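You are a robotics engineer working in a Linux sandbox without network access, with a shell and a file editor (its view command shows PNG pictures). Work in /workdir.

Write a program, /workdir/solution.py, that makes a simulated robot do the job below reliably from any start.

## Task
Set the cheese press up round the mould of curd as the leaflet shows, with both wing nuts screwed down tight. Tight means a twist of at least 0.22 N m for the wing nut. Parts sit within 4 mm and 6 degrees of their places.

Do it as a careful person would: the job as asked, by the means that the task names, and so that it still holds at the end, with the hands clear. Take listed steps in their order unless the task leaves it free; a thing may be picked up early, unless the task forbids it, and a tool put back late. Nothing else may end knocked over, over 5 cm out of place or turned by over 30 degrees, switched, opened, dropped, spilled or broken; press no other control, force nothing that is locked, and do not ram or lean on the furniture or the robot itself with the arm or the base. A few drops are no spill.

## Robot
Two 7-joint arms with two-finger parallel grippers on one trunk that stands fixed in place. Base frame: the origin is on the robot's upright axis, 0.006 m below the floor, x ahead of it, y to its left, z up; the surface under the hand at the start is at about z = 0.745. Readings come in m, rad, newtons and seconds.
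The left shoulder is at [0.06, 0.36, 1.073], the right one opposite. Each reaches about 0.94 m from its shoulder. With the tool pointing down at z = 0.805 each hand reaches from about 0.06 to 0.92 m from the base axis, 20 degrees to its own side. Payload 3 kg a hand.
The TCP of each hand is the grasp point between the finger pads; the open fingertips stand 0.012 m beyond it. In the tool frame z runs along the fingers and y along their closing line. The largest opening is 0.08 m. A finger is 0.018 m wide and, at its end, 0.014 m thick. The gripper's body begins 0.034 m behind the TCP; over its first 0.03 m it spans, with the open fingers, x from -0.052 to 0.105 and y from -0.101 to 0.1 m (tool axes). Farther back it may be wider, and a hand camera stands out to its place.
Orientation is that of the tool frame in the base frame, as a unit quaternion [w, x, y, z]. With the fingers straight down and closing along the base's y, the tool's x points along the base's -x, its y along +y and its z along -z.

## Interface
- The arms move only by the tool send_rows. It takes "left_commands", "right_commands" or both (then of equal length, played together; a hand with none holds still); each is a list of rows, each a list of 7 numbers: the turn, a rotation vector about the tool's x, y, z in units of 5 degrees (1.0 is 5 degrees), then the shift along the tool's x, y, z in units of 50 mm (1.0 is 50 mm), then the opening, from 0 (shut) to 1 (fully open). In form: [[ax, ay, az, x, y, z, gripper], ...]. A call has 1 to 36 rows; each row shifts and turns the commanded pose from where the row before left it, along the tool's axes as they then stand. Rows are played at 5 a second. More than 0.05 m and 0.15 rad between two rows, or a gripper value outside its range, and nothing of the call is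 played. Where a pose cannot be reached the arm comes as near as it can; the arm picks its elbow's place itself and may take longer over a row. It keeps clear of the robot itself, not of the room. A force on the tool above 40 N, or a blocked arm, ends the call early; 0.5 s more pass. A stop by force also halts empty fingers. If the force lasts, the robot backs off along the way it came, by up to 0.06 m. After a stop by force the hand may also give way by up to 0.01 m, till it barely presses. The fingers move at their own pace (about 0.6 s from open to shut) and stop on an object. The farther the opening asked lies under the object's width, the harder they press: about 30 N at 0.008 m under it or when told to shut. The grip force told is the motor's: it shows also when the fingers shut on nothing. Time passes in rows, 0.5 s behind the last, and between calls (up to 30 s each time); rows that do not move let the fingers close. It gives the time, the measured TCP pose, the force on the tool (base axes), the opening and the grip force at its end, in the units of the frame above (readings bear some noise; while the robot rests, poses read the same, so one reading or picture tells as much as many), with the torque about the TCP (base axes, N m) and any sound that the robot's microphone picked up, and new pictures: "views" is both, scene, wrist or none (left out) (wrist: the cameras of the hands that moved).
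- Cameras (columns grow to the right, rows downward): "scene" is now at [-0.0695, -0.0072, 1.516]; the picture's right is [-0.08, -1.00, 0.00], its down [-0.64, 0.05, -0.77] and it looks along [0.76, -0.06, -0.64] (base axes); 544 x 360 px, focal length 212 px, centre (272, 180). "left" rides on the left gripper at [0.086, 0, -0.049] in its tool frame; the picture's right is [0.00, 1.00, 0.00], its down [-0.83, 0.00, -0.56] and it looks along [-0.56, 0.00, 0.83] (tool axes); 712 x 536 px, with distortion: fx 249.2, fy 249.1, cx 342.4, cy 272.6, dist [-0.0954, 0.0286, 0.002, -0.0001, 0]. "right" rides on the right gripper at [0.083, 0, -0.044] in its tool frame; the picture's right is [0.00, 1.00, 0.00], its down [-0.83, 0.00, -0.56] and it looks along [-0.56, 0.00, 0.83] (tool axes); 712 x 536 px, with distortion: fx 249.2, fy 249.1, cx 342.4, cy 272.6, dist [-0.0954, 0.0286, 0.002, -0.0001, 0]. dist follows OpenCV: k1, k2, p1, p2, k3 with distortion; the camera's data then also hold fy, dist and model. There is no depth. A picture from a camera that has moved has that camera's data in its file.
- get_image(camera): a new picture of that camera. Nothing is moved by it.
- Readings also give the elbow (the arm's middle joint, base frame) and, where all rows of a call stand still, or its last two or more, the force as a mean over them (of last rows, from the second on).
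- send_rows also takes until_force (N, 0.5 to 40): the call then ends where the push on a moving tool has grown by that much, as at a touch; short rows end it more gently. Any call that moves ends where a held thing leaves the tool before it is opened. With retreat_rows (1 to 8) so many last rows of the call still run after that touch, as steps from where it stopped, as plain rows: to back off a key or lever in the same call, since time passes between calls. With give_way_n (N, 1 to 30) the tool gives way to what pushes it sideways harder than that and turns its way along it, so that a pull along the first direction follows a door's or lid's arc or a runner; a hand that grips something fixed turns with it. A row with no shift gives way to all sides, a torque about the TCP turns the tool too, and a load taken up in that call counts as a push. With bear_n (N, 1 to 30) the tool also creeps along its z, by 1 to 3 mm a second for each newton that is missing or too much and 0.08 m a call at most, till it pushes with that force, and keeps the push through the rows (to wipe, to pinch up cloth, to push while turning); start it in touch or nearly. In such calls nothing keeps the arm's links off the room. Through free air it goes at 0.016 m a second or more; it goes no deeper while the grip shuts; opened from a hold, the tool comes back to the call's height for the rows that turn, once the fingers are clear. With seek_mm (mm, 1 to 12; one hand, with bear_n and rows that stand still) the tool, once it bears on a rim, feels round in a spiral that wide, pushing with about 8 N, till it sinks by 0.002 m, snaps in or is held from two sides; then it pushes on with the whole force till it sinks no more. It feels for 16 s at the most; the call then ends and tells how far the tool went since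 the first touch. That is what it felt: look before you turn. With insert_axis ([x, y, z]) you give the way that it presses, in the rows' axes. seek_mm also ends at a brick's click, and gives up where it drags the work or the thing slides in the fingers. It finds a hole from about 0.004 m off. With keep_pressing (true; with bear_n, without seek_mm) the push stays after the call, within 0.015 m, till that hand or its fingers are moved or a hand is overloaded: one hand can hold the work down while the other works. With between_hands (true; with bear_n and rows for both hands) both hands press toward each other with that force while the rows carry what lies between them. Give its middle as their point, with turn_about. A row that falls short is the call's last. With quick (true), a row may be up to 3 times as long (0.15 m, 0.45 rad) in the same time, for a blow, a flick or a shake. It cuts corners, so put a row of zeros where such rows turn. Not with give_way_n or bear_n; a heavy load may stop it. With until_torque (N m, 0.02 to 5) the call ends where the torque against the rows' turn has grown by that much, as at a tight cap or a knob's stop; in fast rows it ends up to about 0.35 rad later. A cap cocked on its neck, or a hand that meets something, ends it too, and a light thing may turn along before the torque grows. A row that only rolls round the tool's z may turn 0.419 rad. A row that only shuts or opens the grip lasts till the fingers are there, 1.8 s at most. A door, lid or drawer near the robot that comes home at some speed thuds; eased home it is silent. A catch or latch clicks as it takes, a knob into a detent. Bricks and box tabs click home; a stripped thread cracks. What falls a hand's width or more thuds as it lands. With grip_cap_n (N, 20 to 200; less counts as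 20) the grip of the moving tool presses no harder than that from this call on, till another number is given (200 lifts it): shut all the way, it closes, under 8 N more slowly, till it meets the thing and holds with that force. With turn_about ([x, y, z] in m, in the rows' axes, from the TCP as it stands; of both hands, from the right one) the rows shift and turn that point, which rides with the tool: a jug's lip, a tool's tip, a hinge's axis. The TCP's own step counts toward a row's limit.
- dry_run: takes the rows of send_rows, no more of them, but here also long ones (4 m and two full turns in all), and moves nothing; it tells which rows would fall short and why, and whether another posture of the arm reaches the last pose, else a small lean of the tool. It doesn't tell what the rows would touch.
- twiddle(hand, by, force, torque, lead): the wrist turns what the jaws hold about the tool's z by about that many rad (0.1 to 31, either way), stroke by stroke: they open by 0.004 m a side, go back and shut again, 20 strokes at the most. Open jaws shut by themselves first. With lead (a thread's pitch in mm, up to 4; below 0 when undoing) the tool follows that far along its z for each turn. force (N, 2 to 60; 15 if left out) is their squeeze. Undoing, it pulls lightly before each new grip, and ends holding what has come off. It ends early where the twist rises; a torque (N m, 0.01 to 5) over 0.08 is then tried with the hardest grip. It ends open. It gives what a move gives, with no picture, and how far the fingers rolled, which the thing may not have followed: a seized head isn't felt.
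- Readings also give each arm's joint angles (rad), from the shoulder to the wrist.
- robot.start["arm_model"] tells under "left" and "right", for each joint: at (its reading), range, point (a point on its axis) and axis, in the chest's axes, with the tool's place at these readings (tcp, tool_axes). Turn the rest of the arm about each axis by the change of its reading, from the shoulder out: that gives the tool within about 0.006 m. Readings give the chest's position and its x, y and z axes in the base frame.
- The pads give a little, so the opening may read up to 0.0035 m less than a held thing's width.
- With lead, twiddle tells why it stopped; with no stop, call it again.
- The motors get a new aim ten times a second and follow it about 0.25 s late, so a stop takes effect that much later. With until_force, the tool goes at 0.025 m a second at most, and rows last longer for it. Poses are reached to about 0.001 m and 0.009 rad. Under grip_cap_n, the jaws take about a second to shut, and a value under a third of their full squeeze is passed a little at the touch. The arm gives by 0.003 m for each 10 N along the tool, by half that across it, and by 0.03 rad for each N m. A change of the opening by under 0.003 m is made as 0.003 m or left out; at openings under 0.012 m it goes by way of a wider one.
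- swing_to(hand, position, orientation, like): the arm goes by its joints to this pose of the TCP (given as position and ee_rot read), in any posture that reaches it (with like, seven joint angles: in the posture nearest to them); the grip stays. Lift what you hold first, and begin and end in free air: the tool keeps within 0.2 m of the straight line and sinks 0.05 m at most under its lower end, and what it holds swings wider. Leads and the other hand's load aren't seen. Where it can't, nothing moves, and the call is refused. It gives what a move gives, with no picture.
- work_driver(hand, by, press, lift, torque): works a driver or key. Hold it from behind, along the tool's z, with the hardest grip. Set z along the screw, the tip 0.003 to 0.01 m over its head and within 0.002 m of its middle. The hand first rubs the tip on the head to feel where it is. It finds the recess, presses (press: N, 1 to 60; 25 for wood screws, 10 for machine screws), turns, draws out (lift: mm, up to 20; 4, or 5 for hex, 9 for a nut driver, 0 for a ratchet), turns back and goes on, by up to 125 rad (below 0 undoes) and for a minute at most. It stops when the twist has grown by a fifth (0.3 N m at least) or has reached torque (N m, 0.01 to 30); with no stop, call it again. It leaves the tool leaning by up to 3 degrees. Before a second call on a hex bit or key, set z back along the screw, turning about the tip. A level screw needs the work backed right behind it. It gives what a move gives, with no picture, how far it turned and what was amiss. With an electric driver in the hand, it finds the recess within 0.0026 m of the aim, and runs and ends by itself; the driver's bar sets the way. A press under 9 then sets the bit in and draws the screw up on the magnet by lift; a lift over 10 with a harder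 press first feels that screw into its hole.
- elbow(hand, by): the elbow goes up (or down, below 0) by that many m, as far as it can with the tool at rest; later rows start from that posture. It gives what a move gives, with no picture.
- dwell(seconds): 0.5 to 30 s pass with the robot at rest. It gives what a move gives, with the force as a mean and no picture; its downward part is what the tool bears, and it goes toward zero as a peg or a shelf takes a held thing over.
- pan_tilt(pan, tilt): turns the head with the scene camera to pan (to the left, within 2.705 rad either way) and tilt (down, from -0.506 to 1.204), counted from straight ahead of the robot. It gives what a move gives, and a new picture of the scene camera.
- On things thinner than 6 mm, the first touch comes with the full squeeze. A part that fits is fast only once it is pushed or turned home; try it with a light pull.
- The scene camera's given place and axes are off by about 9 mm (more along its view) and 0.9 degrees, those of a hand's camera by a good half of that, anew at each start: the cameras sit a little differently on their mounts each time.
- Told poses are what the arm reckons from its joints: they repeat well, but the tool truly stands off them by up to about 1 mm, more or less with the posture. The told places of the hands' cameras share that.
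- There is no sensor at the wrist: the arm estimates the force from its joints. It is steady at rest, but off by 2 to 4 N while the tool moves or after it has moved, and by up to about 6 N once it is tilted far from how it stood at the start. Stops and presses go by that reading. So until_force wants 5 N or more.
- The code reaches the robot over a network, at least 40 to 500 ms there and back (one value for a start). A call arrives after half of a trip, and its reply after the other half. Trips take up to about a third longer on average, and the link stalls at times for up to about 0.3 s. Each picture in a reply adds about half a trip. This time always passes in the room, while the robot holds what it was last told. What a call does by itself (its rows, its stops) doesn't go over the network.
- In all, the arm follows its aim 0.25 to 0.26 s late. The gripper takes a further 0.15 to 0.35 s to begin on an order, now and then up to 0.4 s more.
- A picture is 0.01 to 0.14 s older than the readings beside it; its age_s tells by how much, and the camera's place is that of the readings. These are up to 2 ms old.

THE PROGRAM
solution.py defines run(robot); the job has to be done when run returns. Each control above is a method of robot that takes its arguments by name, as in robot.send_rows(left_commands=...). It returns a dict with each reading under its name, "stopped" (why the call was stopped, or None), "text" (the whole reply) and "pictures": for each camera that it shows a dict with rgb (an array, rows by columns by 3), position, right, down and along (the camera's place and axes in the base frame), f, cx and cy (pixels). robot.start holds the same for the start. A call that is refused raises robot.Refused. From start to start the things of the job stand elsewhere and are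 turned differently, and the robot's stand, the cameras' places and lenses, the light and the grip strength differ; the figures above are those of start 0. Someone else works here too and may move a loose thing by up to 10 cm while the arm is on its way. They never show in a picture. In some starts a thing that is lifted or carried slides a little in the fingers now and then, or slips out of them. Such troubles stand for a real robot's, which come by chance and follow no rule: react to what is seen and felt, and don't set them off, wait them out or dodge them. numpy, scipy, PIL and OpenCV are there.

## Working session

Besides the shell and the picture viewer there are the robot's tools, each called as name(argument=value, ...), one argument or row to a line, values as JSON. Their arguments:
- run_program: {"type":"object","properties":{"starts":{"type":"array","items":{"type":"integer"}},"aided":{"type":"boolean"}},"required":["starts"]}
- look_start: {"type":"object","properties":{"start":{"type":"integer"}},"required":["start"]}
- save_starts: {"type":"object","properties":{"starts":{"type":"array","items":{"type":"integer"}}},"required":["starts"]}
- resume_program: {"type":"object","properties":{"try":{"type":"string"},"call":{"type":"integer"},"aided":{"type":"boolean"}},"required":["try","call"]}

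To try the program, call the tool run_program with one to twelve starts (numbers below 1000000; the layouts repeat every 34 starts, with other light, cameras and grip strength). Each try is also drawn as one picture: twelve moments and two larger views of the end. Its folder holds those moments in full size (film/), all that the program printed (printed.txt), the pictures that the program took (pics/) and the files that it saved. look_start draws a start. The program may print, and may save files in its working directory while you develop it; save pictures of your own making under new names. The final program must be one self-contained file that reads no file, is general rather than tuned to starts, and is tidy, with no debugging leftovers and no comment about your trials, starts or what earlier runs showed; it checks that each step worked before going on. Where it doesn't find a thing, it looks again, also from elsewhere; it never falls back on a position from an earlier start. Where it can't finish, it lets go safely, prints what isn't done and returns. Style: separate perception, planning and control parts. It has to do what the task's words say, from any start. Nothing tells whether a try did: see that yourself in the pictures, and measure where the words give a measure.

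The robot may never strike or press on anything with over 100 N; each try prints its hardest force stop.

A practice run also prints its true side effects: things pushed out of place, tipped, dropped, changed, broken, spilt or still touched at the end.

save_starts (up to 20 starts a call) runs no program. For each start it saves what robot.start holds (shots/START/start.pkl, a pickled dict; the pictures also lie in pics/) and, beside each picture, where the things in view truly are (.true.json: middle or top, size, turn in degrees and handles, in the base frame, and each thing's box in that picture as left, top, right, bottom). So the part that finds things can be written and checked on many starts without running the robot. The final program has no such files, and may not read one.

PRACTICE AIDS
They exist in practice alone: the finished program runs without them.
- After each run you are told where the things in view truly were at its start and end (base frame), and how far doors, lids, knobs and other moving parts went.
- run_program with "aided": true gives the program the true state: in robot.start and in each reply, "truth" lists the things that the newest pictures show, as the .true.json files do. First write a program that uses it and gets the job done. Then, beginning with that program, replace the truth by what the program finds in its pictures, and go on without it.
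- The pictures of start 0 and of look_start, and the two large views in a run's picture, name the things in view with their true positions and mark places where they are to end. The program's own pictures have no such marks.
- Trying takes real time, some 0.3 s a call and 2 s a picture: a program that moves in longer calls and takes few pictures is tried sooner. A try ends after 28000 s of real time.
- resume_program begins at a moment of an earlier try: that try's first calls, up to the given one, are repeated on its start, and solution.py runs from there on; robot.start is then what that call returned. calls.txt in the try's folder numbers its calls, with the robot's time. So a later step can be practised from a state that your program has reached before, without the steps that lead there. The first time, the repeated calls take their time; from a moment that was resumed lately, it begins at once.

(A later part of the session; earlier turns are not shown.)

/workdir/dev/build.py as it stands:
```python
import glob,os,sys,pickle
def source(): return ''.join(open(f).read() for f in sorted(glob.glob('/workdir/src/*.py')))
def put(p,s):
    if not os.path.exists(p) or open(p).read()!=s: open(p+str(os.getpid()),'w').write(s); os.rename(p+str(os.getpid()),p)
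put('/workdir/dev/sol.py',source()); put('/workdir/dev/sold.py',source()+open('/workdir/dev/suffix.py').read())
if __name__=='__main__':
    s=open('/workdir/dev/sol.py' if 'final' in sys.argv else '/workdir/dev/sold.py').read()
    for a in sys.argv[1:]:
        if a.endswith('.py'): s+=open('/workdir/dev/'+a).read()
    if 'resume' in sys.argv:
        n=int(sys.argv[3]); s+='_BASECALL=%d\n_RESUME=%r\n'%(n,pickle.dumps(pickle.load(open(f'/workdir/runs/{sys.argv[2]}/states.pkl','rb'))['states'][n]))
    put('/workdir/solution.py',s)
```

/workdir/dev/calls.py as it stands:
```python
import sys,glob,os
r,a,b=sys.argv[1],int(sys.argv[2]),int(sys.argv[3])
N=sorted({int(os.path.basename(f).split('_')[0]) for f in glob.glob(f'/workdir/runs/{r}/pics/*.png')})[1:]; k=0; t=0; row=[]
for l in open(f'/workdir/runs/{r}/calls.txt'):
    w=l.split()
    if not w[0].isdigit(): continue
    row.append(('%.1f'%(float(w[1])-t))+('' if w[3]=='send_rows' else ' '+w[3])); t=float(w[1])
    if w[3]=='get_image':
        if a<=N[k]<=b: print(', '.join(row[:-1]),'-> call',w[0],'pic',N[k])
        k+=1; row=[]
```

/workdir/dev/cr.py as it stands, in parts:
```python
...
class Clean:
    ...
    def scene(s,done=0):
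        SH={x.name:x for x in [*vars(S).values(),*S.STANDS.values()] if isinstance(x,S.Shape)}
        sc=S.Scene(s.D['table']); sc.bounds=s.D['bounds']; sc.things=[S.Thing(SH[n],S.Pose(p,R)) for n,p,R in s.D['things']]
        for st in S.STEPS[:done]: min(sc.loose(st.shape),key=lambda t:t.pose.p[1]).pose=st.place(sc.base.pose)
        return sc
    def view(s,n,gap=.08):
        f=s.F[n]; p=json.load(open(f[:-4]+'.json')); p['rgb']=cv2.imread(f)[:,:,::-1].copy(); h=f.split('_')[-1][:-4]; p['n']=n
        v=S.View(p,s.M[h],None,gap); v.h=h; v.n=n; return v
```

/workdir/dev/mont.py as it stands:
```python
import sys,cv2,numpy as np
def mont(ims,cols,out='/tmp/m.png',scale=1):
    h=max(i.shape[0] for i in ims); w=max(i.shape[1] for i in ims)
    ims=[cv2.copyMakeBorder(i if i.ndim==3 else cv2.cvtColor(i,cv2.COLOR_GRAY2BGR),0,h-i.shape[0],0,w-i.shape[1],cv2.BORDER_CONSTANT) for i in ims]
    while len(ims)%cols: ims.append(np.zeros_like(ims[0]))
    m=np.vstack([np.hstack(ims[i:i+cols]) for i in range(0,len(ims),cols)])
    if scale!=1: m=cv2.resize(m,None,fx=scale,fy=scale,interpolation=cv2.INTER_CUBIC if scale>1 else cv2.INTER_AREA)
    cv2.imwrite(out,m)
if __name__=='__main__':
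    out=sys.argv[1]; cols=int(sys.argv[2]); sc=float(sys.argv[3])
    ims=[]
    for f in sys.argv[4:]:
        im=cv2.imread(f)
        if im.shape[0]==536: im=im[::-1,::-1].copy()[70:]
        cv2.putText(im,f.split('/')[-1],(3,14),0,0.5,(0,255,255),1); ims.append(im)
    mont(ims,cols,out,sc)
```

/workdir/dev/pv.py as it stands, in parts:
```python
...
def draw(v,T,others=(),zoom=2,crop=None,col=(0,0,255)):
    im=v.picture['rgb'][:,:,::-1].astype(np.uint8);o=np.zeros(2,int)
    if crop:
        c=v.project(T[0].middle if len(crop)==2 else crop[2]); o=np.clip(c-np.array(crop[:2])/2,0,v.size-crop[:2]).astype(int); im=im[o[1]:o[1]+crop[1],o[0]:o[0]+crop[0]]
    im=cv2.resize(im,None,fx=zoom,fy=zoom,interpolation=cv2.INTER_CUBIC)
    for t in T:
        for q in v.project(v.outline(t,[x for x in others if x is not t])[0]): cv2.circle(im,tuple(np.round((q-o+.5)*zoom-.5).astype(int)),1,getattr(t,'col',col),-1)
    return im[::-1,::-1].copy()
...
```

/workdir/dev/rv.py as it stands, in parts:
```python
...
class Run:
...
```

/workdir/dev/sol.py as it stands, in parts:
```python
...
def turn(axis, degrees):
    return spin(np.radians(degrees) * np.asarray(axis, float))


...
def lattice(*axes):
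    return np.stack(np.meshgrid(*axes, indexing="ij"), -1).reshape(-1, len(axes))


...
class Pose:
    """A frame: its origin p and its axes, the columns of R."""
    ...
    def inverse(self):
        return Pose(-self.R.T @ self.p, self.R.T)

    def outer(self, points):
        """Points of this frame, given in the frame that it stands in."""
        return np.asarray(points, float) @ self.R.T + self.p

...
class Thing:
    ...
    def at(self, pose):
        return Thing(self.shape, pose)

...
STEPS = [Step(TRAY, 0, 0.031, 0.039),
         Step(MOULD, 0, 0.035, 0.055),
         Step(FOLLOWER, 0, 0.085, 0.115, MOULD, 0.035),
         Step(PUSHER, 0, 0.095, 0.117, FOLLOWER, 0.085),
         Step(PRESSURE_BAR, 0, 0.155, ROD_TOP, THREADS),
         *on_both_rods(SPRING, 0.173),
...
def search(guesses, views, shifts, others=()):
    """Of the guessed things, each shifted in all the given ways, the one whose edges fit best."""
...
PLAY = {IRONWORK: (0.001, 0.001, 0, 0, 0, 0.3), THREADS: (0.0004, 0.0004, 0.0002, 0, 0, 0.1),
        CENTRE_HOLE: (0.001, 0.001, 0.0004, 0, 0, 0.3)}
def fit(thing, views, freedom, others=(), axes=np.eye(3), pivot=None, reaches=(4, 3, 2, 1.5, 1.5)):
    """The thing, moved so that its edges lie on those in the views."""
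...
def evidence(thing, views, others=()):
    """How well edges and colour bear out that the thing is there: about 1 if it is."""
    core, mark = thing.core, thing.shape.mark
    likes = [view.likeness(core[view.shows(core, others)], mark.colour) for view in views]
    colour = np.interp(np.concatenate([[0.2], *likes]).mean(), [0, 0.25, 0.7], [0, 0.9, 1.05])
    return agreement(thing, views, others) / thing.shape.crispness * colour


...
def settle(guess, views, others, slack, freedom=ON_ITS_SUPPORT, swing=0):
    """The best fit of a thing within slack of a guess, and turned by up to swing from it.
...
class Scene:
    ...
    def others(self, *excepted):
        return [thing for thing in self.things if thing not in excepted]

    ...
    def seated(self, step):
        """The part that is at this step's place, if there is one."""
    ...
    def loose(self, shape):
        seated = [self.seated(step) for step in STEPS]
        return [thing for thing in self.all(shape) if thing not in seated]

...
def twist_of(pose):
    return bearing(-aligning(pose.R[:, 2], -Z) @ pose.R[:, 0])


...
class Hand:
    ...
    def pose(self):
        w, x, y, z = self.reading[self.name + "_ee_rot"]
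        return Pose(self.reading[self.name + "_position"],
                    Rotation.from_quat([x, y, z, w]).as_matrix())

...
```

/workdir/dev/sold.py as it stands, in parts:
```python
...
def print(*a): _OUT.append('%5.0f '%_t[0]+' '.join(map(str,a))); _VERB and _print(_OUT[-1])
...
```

View /tmp/m.png

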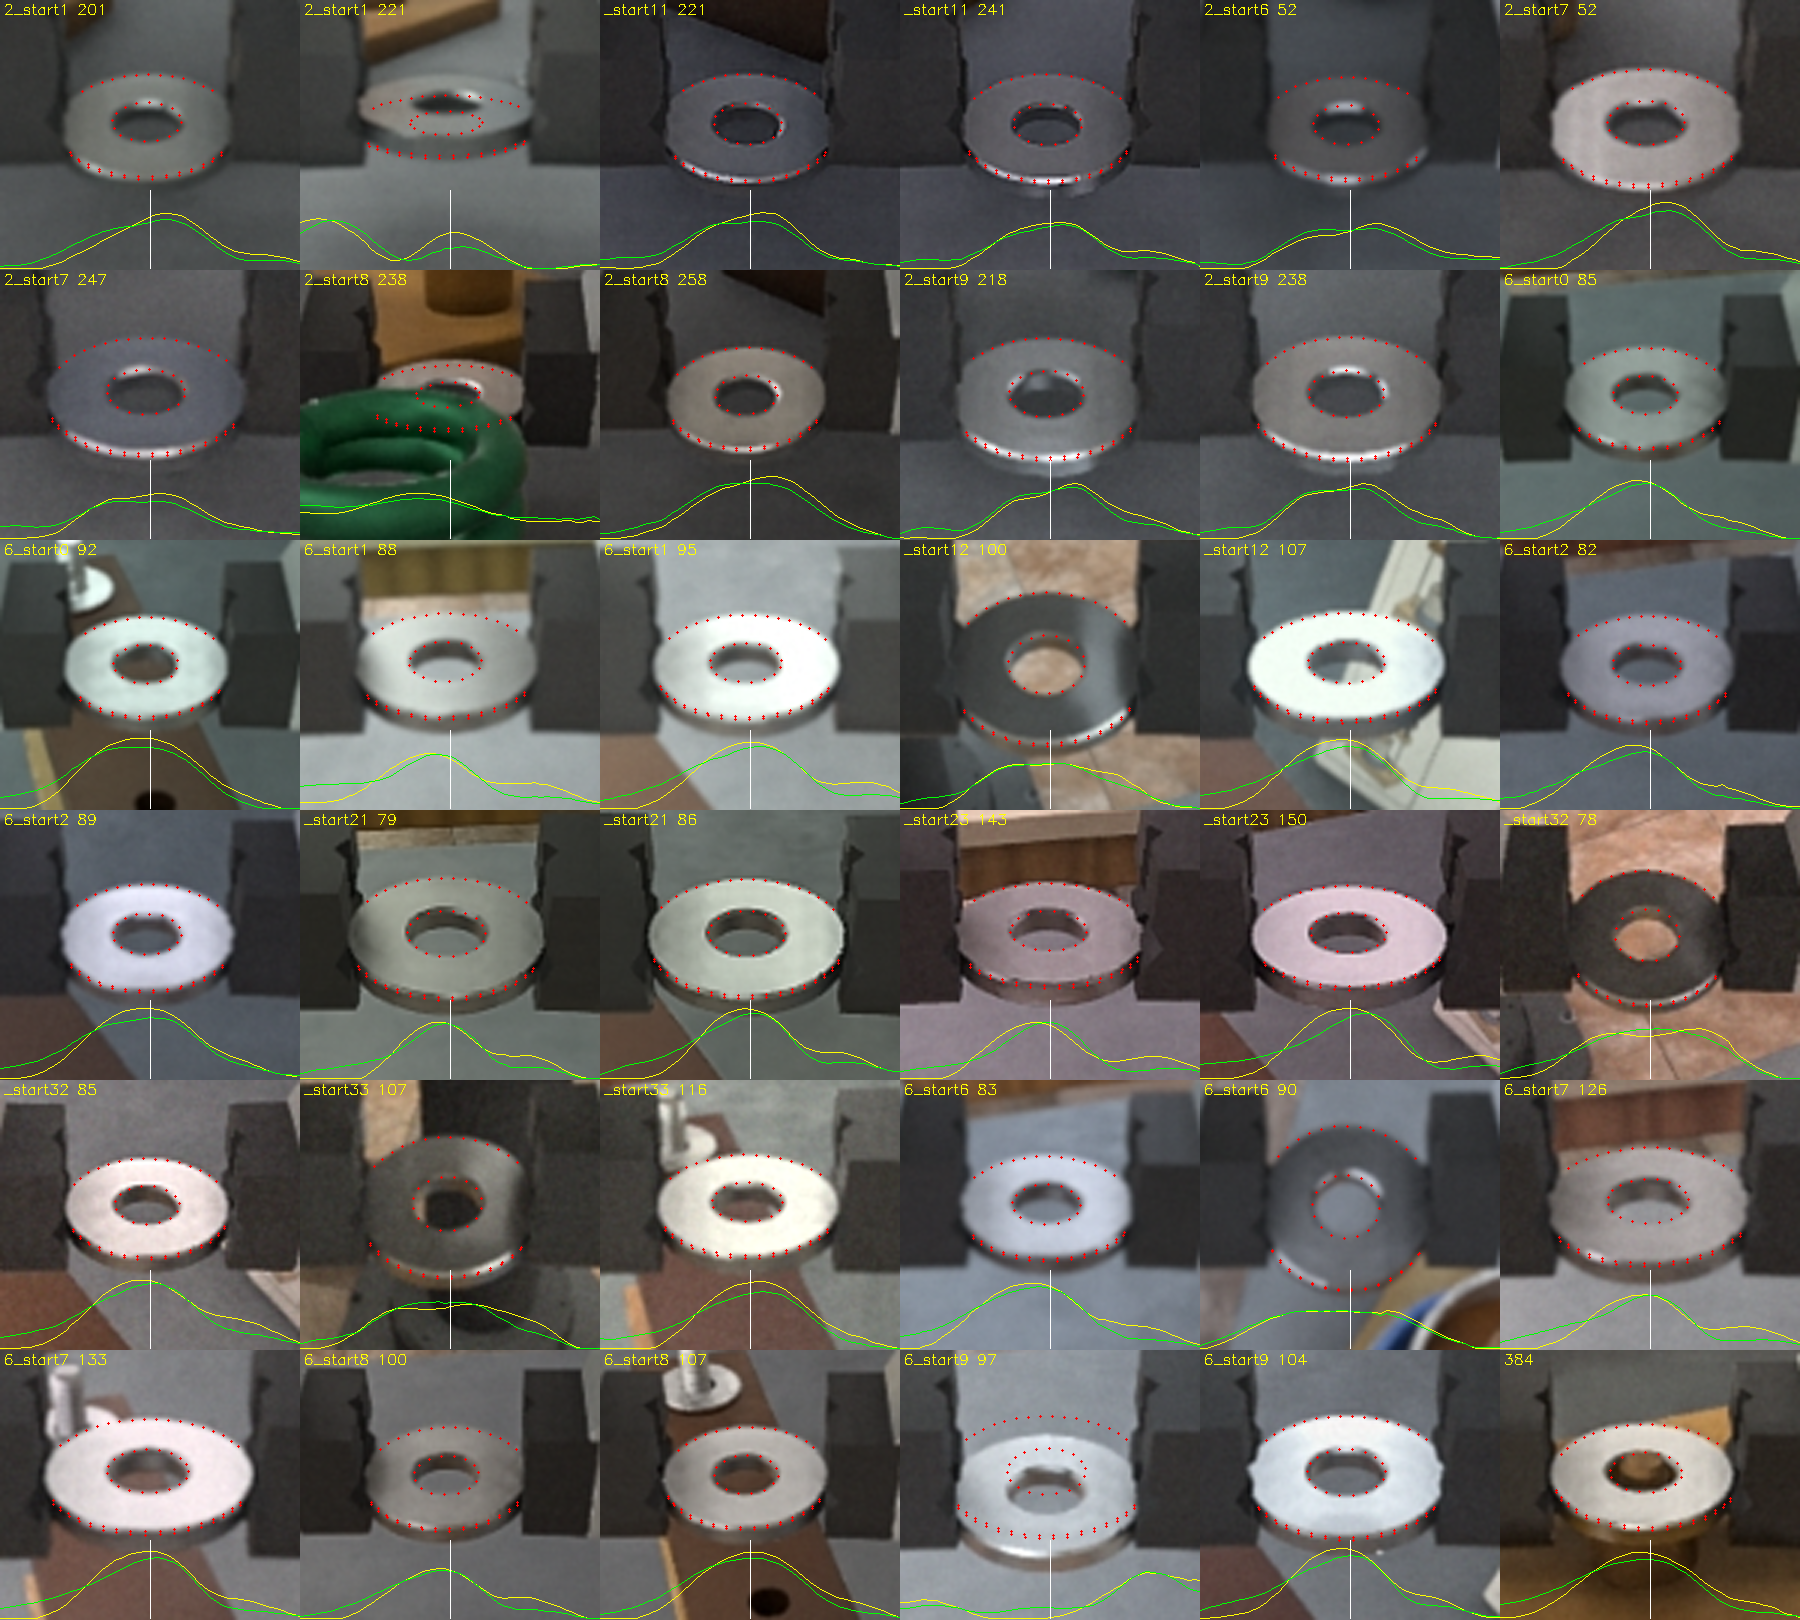

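```bash
cd /workdir/dev; cat > aimstat.py <<'E'
"true error of the hold (tool axes) and of the base, at the last view before each entry"
from rv import *
import re,collections
A=collections.defaultdict(list)
for r in sorted(glob.glob('/workdir/runs/%s_start*'%sys.argv[1])):
    try: R=Run(r.split('/')[-1])
    except Exception: continue
    part=None
    for l in open(r+'/log.txt'):
        m=re.search(r'== install (.*) \S+ call',l)
        if m: part=m[1]; first=True; h=b=None
        e=re.search(r'TRUEERR~? \((.*?)\)',l)
        if '  hold' in l and e and b is None: h=np.array(e[1].split(),float); i=int(re.search(r'\[(\d+)',l)[1])
        if 'measure press base' in l and e and h is not None and b is None: b=np.array(e[1].split(),float)
        if 'entered' in l and first:
            first=False
            if h is not None and b is not None:
                Rt=S.turn(S.Z,S.twist_of(S.Pose(*R.D['views'][i]['tool']))); A[part].append((r[-7:],'True' in l,h@Rt,b@Rt,np.degrees(np.arcsin(R.D['views'][i]['tool'][1][2,0]))))
for p,L in A.items():
    d=np.array([x[2]-x[3] for x in L]); print(p,len(L),'first entry failed',sum(not x[1] for x in L),'hold-base',d.mean(0),d.std(0),'corr xz %.2f'%np.corrcoef(d[:,0],d[:,2])[0,1])
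    if p in sys.argv:
        for x in L: print('   ',*x[:4],'%.0f'%x[4])
E
python aimstat.py '02[46]' 'steel washer'; for r in ../runs/029_start*; do python calls.py $(basename $r) 0 2000 | wc -l; done | tr '\n' ' '
```

```text
whey tray 12 first entry failed 0 hold-base [-0.49 -0.17  0.46] [0.39 0.52 0.73] corr xz -0.35
cheese mould 12 first entry failed 0 hold-base [0.48 0.59 0.19] [0.58 0.5  0.88] corr xz 0.44
pressure bar 12 first entry failed 0 hold-base [0.01 0.01 0.09] [0.32 0.41 0.67] corr xz 0.01
press spring 24 first entry failed 0 hold-base [-0.22  0.15  0.05] [0.63 0.61 0.47] corr xz 0.31
top bar 12 first entry failed 1 hold-base [0.28 0.2  0.22] [0.68 0.57 0.68] corr xz -0.16
steel washer 24 first entry failed 1 hold-base [ 0.27  0.13 -0.18] [0.66 0.52 0.7 ] corr xz -0.08
    _start0 True [0.09 0.44 0.6 ] [0.34 0.3  0.6 ] -0
    _start0 True [ 0.89 -0.53 -0.7 ] [0.3  0.29 0.6 ] 0
    _start1 True [-0.2  0.2  1.3] [ 0.2 -0.1  0.2] -0
    _start1 True [1.65 0.04 0.1 ] [0.04 0.22 0.2 ] -0
    start12 True [ 0.34 -0.12 -0.2 ] [-0.14 -0.66 -0.3 ] 15
    start12 True [ 0.89  0.04 -0.2 ] [ 1.23 -0.34 -0.3 ] 0
    _start2 True [ 0.43 -0.52 -0.2 ] [-0.12  0.07  0.3 ] -1
    _start2 True [0.27 0.14 1.  ] [-0.32  0.17  0.3 ] -0
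    start21 True [ 0.52 -0.26 -0.6 ] [ 0.45 -0.56  0.5 ] 0
    start21 True [ 0.66 -1.25 -0.4 ] [ 0.3  -0.53  0.5 ] -0
    start23 True [-0.15  0.79  0.4 ] [ 0.15 -0.28 -0.2 ] 0
    start23 True [ 1.8   0.64 -0.1 ] [ 0.    0.22 -0.2 ] -0
    start32 True [ 0.27 -0.55 -0.4 ] [1.27 0.27 0.3 ] 16
    start32 True [0.5  0.78 0.1 ] [-0.69  1.25  0.3 ] -1
    start33 False [ 0.16  0.68 -0.6 ] [-0.07  0.12  0.9 ] 15
    start33 True [ 0.06 -0.19  0.1 ] [-0.5  -0.78  0.9 ] -0
    _start6 True [ 0.34 -0.11  0.8 ] [ 0.37 -0.93  1.4 ] 0
    _start6 True [-0.73 -0.02  1.3 ] [-1.73 -0.68  1.4 ] 30
    _start7 True [ 0.22 -0.04  1.1 ] [ 0.21 -0.67  1.2 ] -0
    _start7 True [-0.25 -0.16  0.5 ] [-0.07 -0.64  1.2 ] -0
    _start8 True [1.23 0.47 0.2 ] [ 1.01  0.53 -0.6 ] -0
    _start8 True [ 1.12 -0.21 -0.1 ] [ 0.63  0.09 -0.6 ] 0
    _start9 True [-1.06 -0.43  1.5 ] [-0.36 -0.35  0.6 ] -0
    _start9 True [-0.63 -0.04 -0.1 ] [-0.52 -0.32  0.6 ] 0
wing nut 24 first entry failed 1 hold-base [ 0.47 -0.05 -0.15] [0.85 1.18 0.45] corr xz -0.09
gauge pin 12 first entry failed 1 hold-base [ 0.27  0.09 -0.18] [0.54 0.69 0.61] corr xz 0.17
159 161 144 159 145 142 142 162 142 359 154 141 
```

```bash
cd /workdir/dev; python - <<'E'
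from cr import *
C=Clean('029_start384'); sc=C.scene(9); ims=[]
V=[C.view(n,.023) for n in (372,374,381,388,393,408,415)]
o=sc.others(sc.base); b=S.fit(S.settle(sc.base,V[:2],o,.014),V[:2],S.ON_ITS_SUPPORT,o)
g=S.fit(S.Thing(S.THREADS,b.pose),V[:2],S.PLAY[S.THREADS],reaches=(2,1.5,1.5))
top=lambda t:(t.pose.outer((S.ROD_X,0,S.ROD_TOP))-sc.table*S.Z)*1000
g2=S.fit(g,V,(.003,.003,.003,0,0,1),reaches=(2,1.5,1.5)); print(top(sc.base),top(b),top(g),top(g2))
W=[C.view(n,g_) for n,g_ in ((359,.038),(361,.038),(367,.023))]; w=sc.loose(S.WASHER)[0]
for vs,fr in ((W[:2],S.ABOUT_LEVEL),(W[:2],S.UPRIGHT),(W,S.UPRIGHT),(W[2:],S.ON_ITS_SUPPORT)):
    t=S.fit(w,vs,fr); print((t.pose.p-sc.table*S.Z)*1000,(W[2].hand.pose.inverse()@t.pose).p*1000, (C.view(379).hand.pose@W[2].hand.pose.inverse()@t.pose).p*1000)
for n in (374,379,386,388,393,398,413,419):
    v=C.view(n,.023); ims.append(draw(v,[g2],zoom=4,crop=(110,110,v.hand.pose.outer((0,0,.012)))))
mont(ims,4)
E
```

```text
[729.8715 -19.952  246.    ] [729.5897 -20.1489 246.    ] [729.4363 -20.3446 245.7731] [729.5219 -20.3165 245.4551]
[ 712.3902 -159.9343   17.6768] [-0.1855 -0.2757  7.3794] [730.0476 -20.0251 992.8773]
[ 712.5264 -159.742    17.3436] [-0.4051 -0.3591  7.7131] [730.2001 -19.8441 992.5449]
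[ 712.1891 -160.0809   18.0861] [ 0.0066 -0.1175  6.97  ] [729.8333 -20.1558 993.2854]
[ 712.0503 -159.6285   18.    ] [-0.3938  0.1337  7.0593] [729.7292 -19.6944 993.1978]
```

View /tmp/m.png

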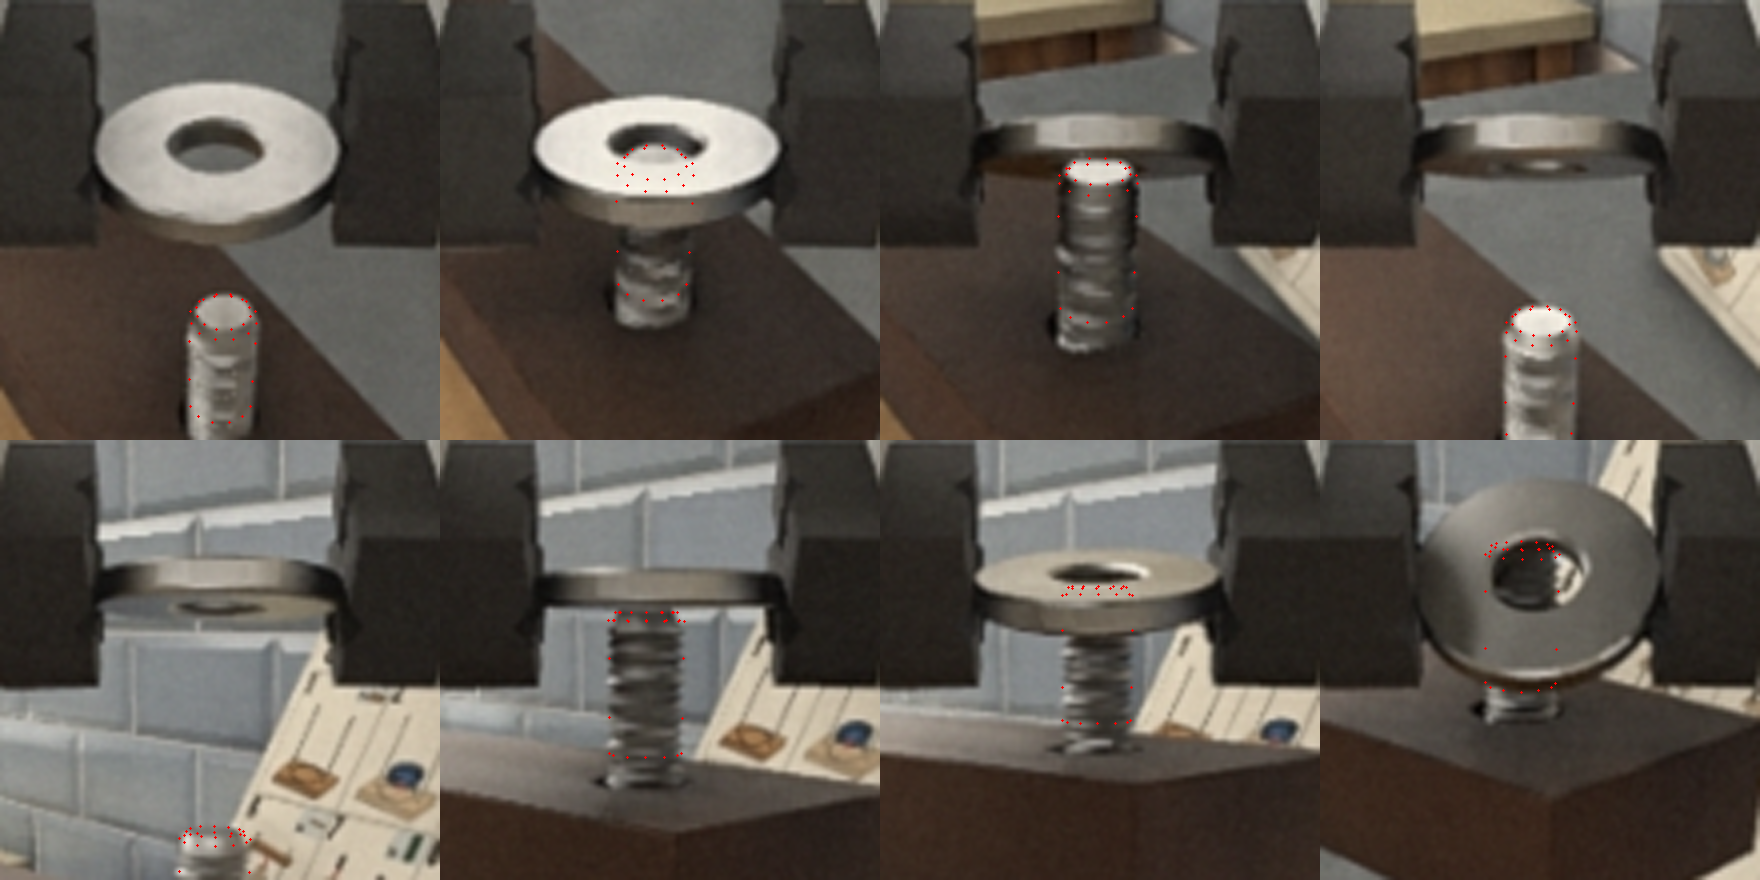

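```bash
cd /workdir/dev; python - <<'E'
from cr import *
import re,collections
C=Clean('029_start384'); sc=C.scene(10); w=sc.seated(S.STEPS[9]); o=sc.others(w)
for n in (424,469):
    v=[C.view(n,.038)]; t=S.fit(S.settle(w,v,o,.003),v,S.ON_ITS_SUPPORT,o); print(n,(t.pose.p-w.pose.p)*1000,S.evidence(t,v,o))
    for d in S.lattice([-.003,.003],[-.003,.003],[0]):
        t=S.fit(S.settle(w.at(w.pose+d),v,o,.003),v,S.ON_ITS_SUPPORT,o); print('   ',(t.pose.p-w.pose.p)*1000,S.evidence(t,v,o))
A=collections.defaultdict(list);H=collections.defaultdict(list);M=collections.defaultdict(list)
for r in sorted(glob.glob('/workdir/runs/02[2-6]_start*/log.txt')):
    prev=''
    for l in open(r):
        m=re.search(r'== install (.*) \S+ call',l)
        if m: part=m[1]
        if 'lowered True' in prev and 'measure' in l: A[part].append(float(re.search(r'ev (\S+)',l)[1]))
        m=re.search(r'hold \[(\d+)\] \((.*?)\) (\S+)° ag (\S+)>(\S+)',l)
        if m and '026' in r or m and '024' in r or m and '025' in r:
            H[part].append(float(m[5]))
            if 'shut' not in prev and m[4]!=m[5]: M[part].append((r[14:25],l.strip()[:120]))
        prev=l
for p in A: print(p,len(A[p]),np.sort(A[p])[:6],np.median(A[p]),'| hold',np.sort(H[p])[:5],np.median(H[p]))
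for p in M:
    print(p)
    for x in M[p]: print('   ',*x)
E
```

```text
424 [ 0.4127 -5.6246  0.    ] 0.5842630032303238
    [ 0.4131 -5.6481  0.    ] 0.5847142646306963
    [-1.6301  2.7288  0.    ] 0.29981807877126604
    [ 0.4131 -5.6481  0.    ] 0.5847142646306963
    [4.9954 2.575  0.    ] 0.28444595494563013
469 [-4.0534 -4.4707  0.    ] 0.697191394604867
    [-4.2919 -6.5976  0.    ] 0.7287115453878436
    [-4.7596  1.6146  0.    ] 0.5426507364082741
    [-1.9791 -7.2176  0.    ] 0.6055010595605932
    [ 2.6421 -2.7366  0.    ] 0.24622826515603938
whey tray 36 [0.94 0.96 0.96 0.98 0.98 0.99] 1.02 | hold [0.61 0.63 0.64 0.64 0.65] 0.71
cheese mould 36 [0.86 0.9  0.91 0.91 0.92 0.92] 0.95 | hold [0.48 0.49 0.49 0.5  0.5 ] 0.66
follower disc 36 [0.87 0.91 0.92 0.92 0.93 0.94] 0.97 | hold [0.63 0.65 0.65 0.65 0.66] 0.725
pusher block 35 [0.55 0.72 0.74 0.79 0.79 0.79] 0.84 | hold [0.42 0.42 0.42 0.43 0.45] 0.64
pressure bar 35 [0.7  0.71 0.74 0.75 0.76 0.76] 0.81 | hold [0.47 0.48 0.53 0.54 0.55] 0.67
press spring 70 [0.98 1.01 1.03 1.03 1.03 1.03] 1.12 | hold [0.35 0.36 0.36 0.36 0.36] 0.59
top bar 35 [0.58 0.68 0.69 0.7  0.78 0.79] 0.92 | hold [0.54 0.56 0.57 0.59 0.59] 0.72
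steel washer 70 [0.97 0.97 0.98 0.98 0.98 0.98] 1.03 | hold [0.25 0.31 0.34 0.35 0.35] 0.7
wing nut 69 [0.53 0.59 0.63 0.78 0.84 0.87] 1.07 | hold [0.3  0.39 0.4  0.4  0.42] 0.58
gauge pin 28 [1.19 1.25 1.26 1.27 1.27 1.29] 1.37 | hold [0.45 0.45 0.46 0.46 0.47] 0.58
whey tray
    025_start20 107   hold [16] (0.7 -0.2 0.3) -0.1° ag 0.53>0.72  TRUEERR (0.0 -1.0 1.4) yaw 0.0 tilt 0
    025_start21 139   hold [26] (0.1 -0.1 0.4) 0.0° ag 0.62>0.70  TRUEERR (-0.1 0.6 -0.8) yaw 0.0 tilt 0
    025_start22 118   hold [16] (-0.5 0.0 0.4) 0.1° ag 0.60>0.67  TRUEERR (0.2 -0.0 1.1) yaw 0.0 tilt 0
    025_start23 104   hold [16] (-0.1 -0.1 0.4) 0.1° ag 0.63>0.72  TRUEERR (0.2 -0.4 2.3) yaw 0.0 tilt 0
    025_start24 120   hold [16] (-0.0 -0.1 0.4) 0.1° ag 0.61>0.67  TRUEERR (0.4 -1.2 0.6) yaw 0.0 tilt 0
    025_start24 129   hold [18] (0.3 0.0 5.8) 0.3° ag 0.34>0.61  TRUEERR (-0.1 -0.4 0.8) yaw 0.0 tilt 0
    025_start31 124   hold [18] (0.4 -0.0 -0.9) -0.3° ag 0.61>0.72  TRUEERR (-0.3 -1.0 1.4) yaw 0.0 tilt 1
    026_start0/ 112   hold [16] (-0.1 0.0 0.3) 0.1° ag 0.68>0.72  TRUEERR (0.7 0.7 0.2) yaw 0.0 tilt 0
    026_start23 106   hold [16] (-0.0 -0.0 0.3) 0.0° ag 0.66>0.71  TRUEERR (0.6 -0.0 0.9) yaw 0.0 tilt 0
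    026_start32 99   hold [16] (-0.7 -0.1 1.8) 0.2° ag 0.43>0.67  TRUEERR (-0.1 -0.9 0.6) yaw 0.0 tilt 0
    026_start7/ 109   hold [16] (-0.1 0.0 0.4) 0.1° ag 0.60>0.68  TRUEERR (0.4 0.4 0.9) yaw 0.0 tilt 0
    026_start8/ 104   hold [17] (-0.1 0.1 0.3) 0.0° ag 0.61>0.66  TRUEERR (-0.0 -0.1 -0.4) yaw 0.0 tilt 0
    026_start9/ 103   hold [16] (0.1 0.1 0.3) -0.0° ag 0.64>0.69  TRUEERR (0.0 -0.2 -0.1) yaw 0.0 tilt 0
follower disc
    025_start20 280   hold [44] (-0.1 -0.0 6.2) -0.1° ag 0.13>0.72  TRUEERR (-0.4 0.4 0.3) yaw 0.0 tilt 0
    025_start29 176   hold [30] (0.0 -0.0 3.6) 0.3° ag 0.35>0.70  TRUEERR (-0.5 -0.2 -0.1) yaw 0.0 tilt 0
    026_start9/ 247   hold [45] (0.3 0.0 0.2) -0.1° ag 0.64>0.68  TRUEERR (-0.4 -0.4 0.0) yaw 0.0 tilt 0
top bar
    025_start21 453   hold [82] (-0.2 -0.0 -0.1) -5.0° ag 0.23>0.77  TRUEERR~ (-0.1 -0.1 -0.4) yaw -78.0 tilt 5/5
    025_start21 461   hold [84] (-0.3 0.0 -0.1) -4.4° ag 0.25>0.78  TRUEERR~ (0.6 0.2 0.3) yaw -78.0 tilt 5/5
    025_start22 592   hold [75] (-0.2 0.0 -0.1) -3.6° ag 0.24>0.77  TRUEERR~ (0.3 -0.4 0.3) yaw -109.0 tilt 4/4
    025_start22 602   hold [77] (-0.4 -0.0 4.9) -4.5° ag 0.18>0.76  TRUEERR~ (0.1 -0.4 0.5) yaw -108.0 tilt 4/4
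    025_start22 605   hold [78] (0.1 0.0 0.0) 1.7° ag 0.50>0.70  TRUEERR~ (0.3 -0.0 0.4) yaw -108.0 tilt 3/3
    025_start22 609   hold [79] (0.6 -0.0 -0.4) -1.4° ag 0.58>0.72  TRUEERR (0.6 0.1 6.1) yaw -0.4 tilt 3
    025_start22 612   hold [80] (0.3 -0.0 -0.2) -2.9° ag 0.41>0.73  TRUEERR (-0.5 -0.5 5.4) yaw -0.3 tilt 3
    025_start22 617   hold [81] (-2.7 0.1 0.4) 2.8° ag 0.43>0.66  TRUEERR~ (0.4 1.9 0.1) yaw -109.0 tilt 3/3
    025_start28 863   hold [158] (0.3 -0.0 0.2) 1.3° ag 0.45>0.65  TRUEERR (-0.2 0.7 3.6) yaw -0.0 tilt 2
    025_start28 873   hold [161] (-1.0 -0.1 -1.5) -3.5° ag 0.24>0.59  TRUEERR~ (-0.4 -0.2 0.7) yaw 94.0 tilt 4/4
    025_start29 1528   hold [273] (0.7 -0.1 1.2) 3.0° ag 0.13>0.61  TRUEERR~ (-0.6 0.8 -0.2) yaw 96.0 tilt 4/4
    026_start1/ 483   hold [83] (-0.2 0.2 -2.1) -4.6° ag 0.35>0.77  TRUEERR~ (-0.6 0.1 1.3) yaw -76.0 tilt 5/5
    026_start33 650   hold [102] (-0.8 0.2 -3.4) -3.8° ag 0.14>0.54  TRUEERR~ (-0.2 -0.3 0.0) yaw -92.0 tilt 4/4
    026_start7/ 786   hold [120] (0.3 0.0 3.9) 4.1° ag 0.25>0.68  TRUEERR~ (-0.4 0.0 1.3) yaw -107.0 tilt 4/4
    026_start8/ 532   hold [91] (-0.2 -0.0 -0.1) -4.3° ag 0.29>0.73  TRUEERR~ (0.6 0.5 0.4) yaw -102.0 tilt 5/5
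    026_start8/ 543   hold [94] (-0.1 -0.0 -0.2) -4.6° ag 0.28>0.63  TRUEERR~ (-0.4 0.2 -0.2) yaw -102.0 tilt 5/5
    026_start8/ 546   hold [95] (0.8 -0.0 -0.6) -4.8° ag 0.32>0.65  TRUEERR~ (-0.1 -0.7 0.9) yaw -102.0 tilt 5/4
wing nut
    025_start22 764   hold [106] (-1.9 0.0 3.7) -0.0° ag 0.17>0.53  TRUEERR (0.5 1.8 -0.8) yaw -0.3 tilt 0
    025_start26 606   hold [94] (-1.5 -0.1 3.9) 0.2° ag 0.16>0.60  TRUEERR (-0.4 1.7 -0.7) yaw 0.1 tilt 0
    025_start30 599   hold [98] (-2.4 0.0 2.2) 7.2° ag 0.37>0.50  TRUEERR~ (0.7 3.1 -2.4) yaw -99.0 tilt 7/0
    026_start7/ 909   hold [140] (-0.8 -0.0 3.3) 0.1° ag 0.22>0.49  TRUEERR (0.4 1.0 -0.1) yaw -0.2 tilt 0
pressure bar
    025_start23 314   hold [50] (-0.2 -0.2 -1.4) -1.6° ag 0.53>0.66  TRUEERR (0.3 -0.3 6.2) yaw -0.2 tilt 2
    025_start23 317   hold [51] (-0.1 -0.1 -2.5) -2.8° ag 0.40>0.54  TRUEERR~ (0.5 0.6 2.5) yaw -86.0 tilt 5/5
    025_start26 310   hold [47] (0.3 -0.0 2.7) 2.8° ag 0.34>0.64  TRUEERR (0.0 0.9 5.2) yaw 0.1 tilt 3
    025_start27 305   hold [50] (0.2 0.0 2.5) 2.3° ag 0.31>0.63  TRUEERR (-0.1 1.4 5.1) yaw 0.1 tilt 2
    025_start27 322   hold [54] (-0.4 -0.0 -4.2) -4.3° ag 0.12>0.55  TRUEERR~ (-0.3 0.3 0.7) yaw -73.0 tilt 5/5
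    025_start30 320   hold [48] (-4.3 -0.3 6.5) -4.2° ag 0.68>0.88  TRUEERR~ (-0.7 0.5 -0.5) yaw -180.0 tilt 4/5
    026_start1/ 301   hold [52] (0.3 0.1 2.1) 2.6° ag 0.17>0.59  TRUEERR (0.3 1.8 4.6) yaw 0.7 tilt 2
    026_start1/ 304   hold [53] (-0.4 -0.0 -4.0) -4.5° ag 0.11>0.59  TRUEERR~ (1.3 0.8 -0.2) yaw -75.0 tilt 5/5
    026_start1/ 307   hold [54] (-0.0 0.0 -4.6) -5.2° ag 0.14>0.53  TRUEERR~ (0.6 1.0 -0.1) yaw -75.0 tilt 5/5
    026_start1/ 312   hold [55] (0.0 0.0 -1.1) -1.3° ag 0.50>0.59  TRUEERR (1.1 0.9 1.3) yaw -0.2 tilt 1
    026_start33 474   hold [72] (0.4 -0.0 3.7) 3.9° ag 0.16>0.61  TRUEERR~ (0.4 0.0 0.6) yaw -92.0 tilt 4/4
    026_start6/ 338   hold [52] (0.6 0.1 3.7) 4.7° ag 0.15>0.64  TRUEERR~ (0.6 0.8 0.5) yaw -106.0 tilt 5/5
    026_start7/ 355   hold [52] (-0.2 0.2 -4.0) -4.7° ag 0.17>0.48  TRUEERR~ (0.2 0.5 1.3) yaw -107.0 tilt 5/5
    026_start8/ 390   hold [65] (-0.2 -0.2 -3.9) -4.1° ag 0.20>0.64  TRUEERR~ (-0.5 -0.0 -0.7) yaw -102.0 tilt 5/5
steel washer
    025_start23 553   hold [90] (1.7 0.1 -0.9) -1.0° ag 0.54>0.60  TRUEERR (-0.6 -0.2 2.1) yaw 0.0 tilt 2
    025_start25 601   hold [92] (2.6 -0.2 -1.9) -14.4° ag 0.20>0.65  TRUEERR~ (-0.6 -1.5 1.9) yaw -99.0 tilt 15/15
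    025_start28 907   hold [166] (-2.3 0.1 8.4) -8.4° ag 0.12>0.40  TRUEERR~ (1.5 3.6 -1.2) yaw -11.0 tilt 9/0
    025_start28 913   hold [168] (-0.7 -0.0 -0.7) 6.0° ag 0.27>0.49  TRUEERR~ (1.3 3.6 -1.1) yaw -11.0 tilt 6/8
    025_start29 1565   hold [280] (2.6 0.0 -1.5) -0.8° ag 0.61>0.65  TRUEERR (-0.1 0.7 0.8) yaw 0.0 tilt 1
    025_start31 748   hold [103] (2.9 0.1 -1.2) -2.8° ag 0.46>0.54  TRUEERR (-0.8 -2.8 2.2) yaw 0.0 tilt 0
    026_start0/ 628   hold [87] (3.1 -0.0 -1.5) -3.3° ag 0.40>0.49  TRUEERR~ (-0.9 -3.2 3.1) yaw -16.0 tilt 3/0
    026_start23 924   hold [152] (-0.4 -0.0 0.0) -8.7° ag 0.28>0.59  TRUEERR~ (0.2 2.3 0.6) yaw -84.0 tilt 8/6
    026_start9/ 562   hold [97] (0.8 -0.1 2.3) 0.5° ag 0.06>0.64  TRUEERR (0.3 -0.6 0.7) yaw 0.0 tilt 0
cheese mould
    025_start25 134   hold [23] (-0.4 -0.2 0.7) 0.4° ag 0.57>0.67  TRUEERR (0.1 -1.2 0.9) yaw 0.0 tilt 1
    026_start32 138   hold [23] (-0.7 -0.2 1.2) 0.1° ag 0.40>0.52  TRUEERR (0.7 -0.5 1.9) yaw 0.0 tilt 0
    026_start32 140   hold [24] (-0.0 -0.1 5.7) -0.2° ag 0.15>0.48  TRUEERR (0.6 -1.5 1.7) yaw 0.0 tilt 1
    026_start7/ 160   hold [24] (0.1 -0.2 0.3) 0.0° ag 0.61>0.66  TRUEERR (1.1 0.1 1.0) yaw 0.0 tilt 0
    026_start9/ 144   hold [23] (0.6 -0.2 2.9) -0.2° ag 0.27>0.51  TRUEERR (1.4 -0.9 0.8) yaw 0.0 tilt 0
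gauge pin
    025_start26 1371   hold [134] (-0.9 0.0 1.6) -0.3° ag 0.46>0.53  TRUEERR (0.8 0.0 0.0) yaw 0.0 tilt 0
    025_start27 1498   hold [154] (1.0 -0.3 1.8) 0.2° ag 0.22>0.47  TRUEERR (0.5 -0.1 0.9) yaw 0.0 tilt 0
    026_start32 1597   hold [175] (0.3 -0.2 1.3) 0.3° ag 0.58>0.73  TRUEERR (0.7 0.9 0.1) yaw 0.0 tilt 0
press spring
    025_start29 1377   hold [253] (-3.0 -0.0 3.0) 0.3° ag 0.36>0.44  TRUEERR (-1.4 -0.3 -1.8) yaw 0.0 tilt 0
```

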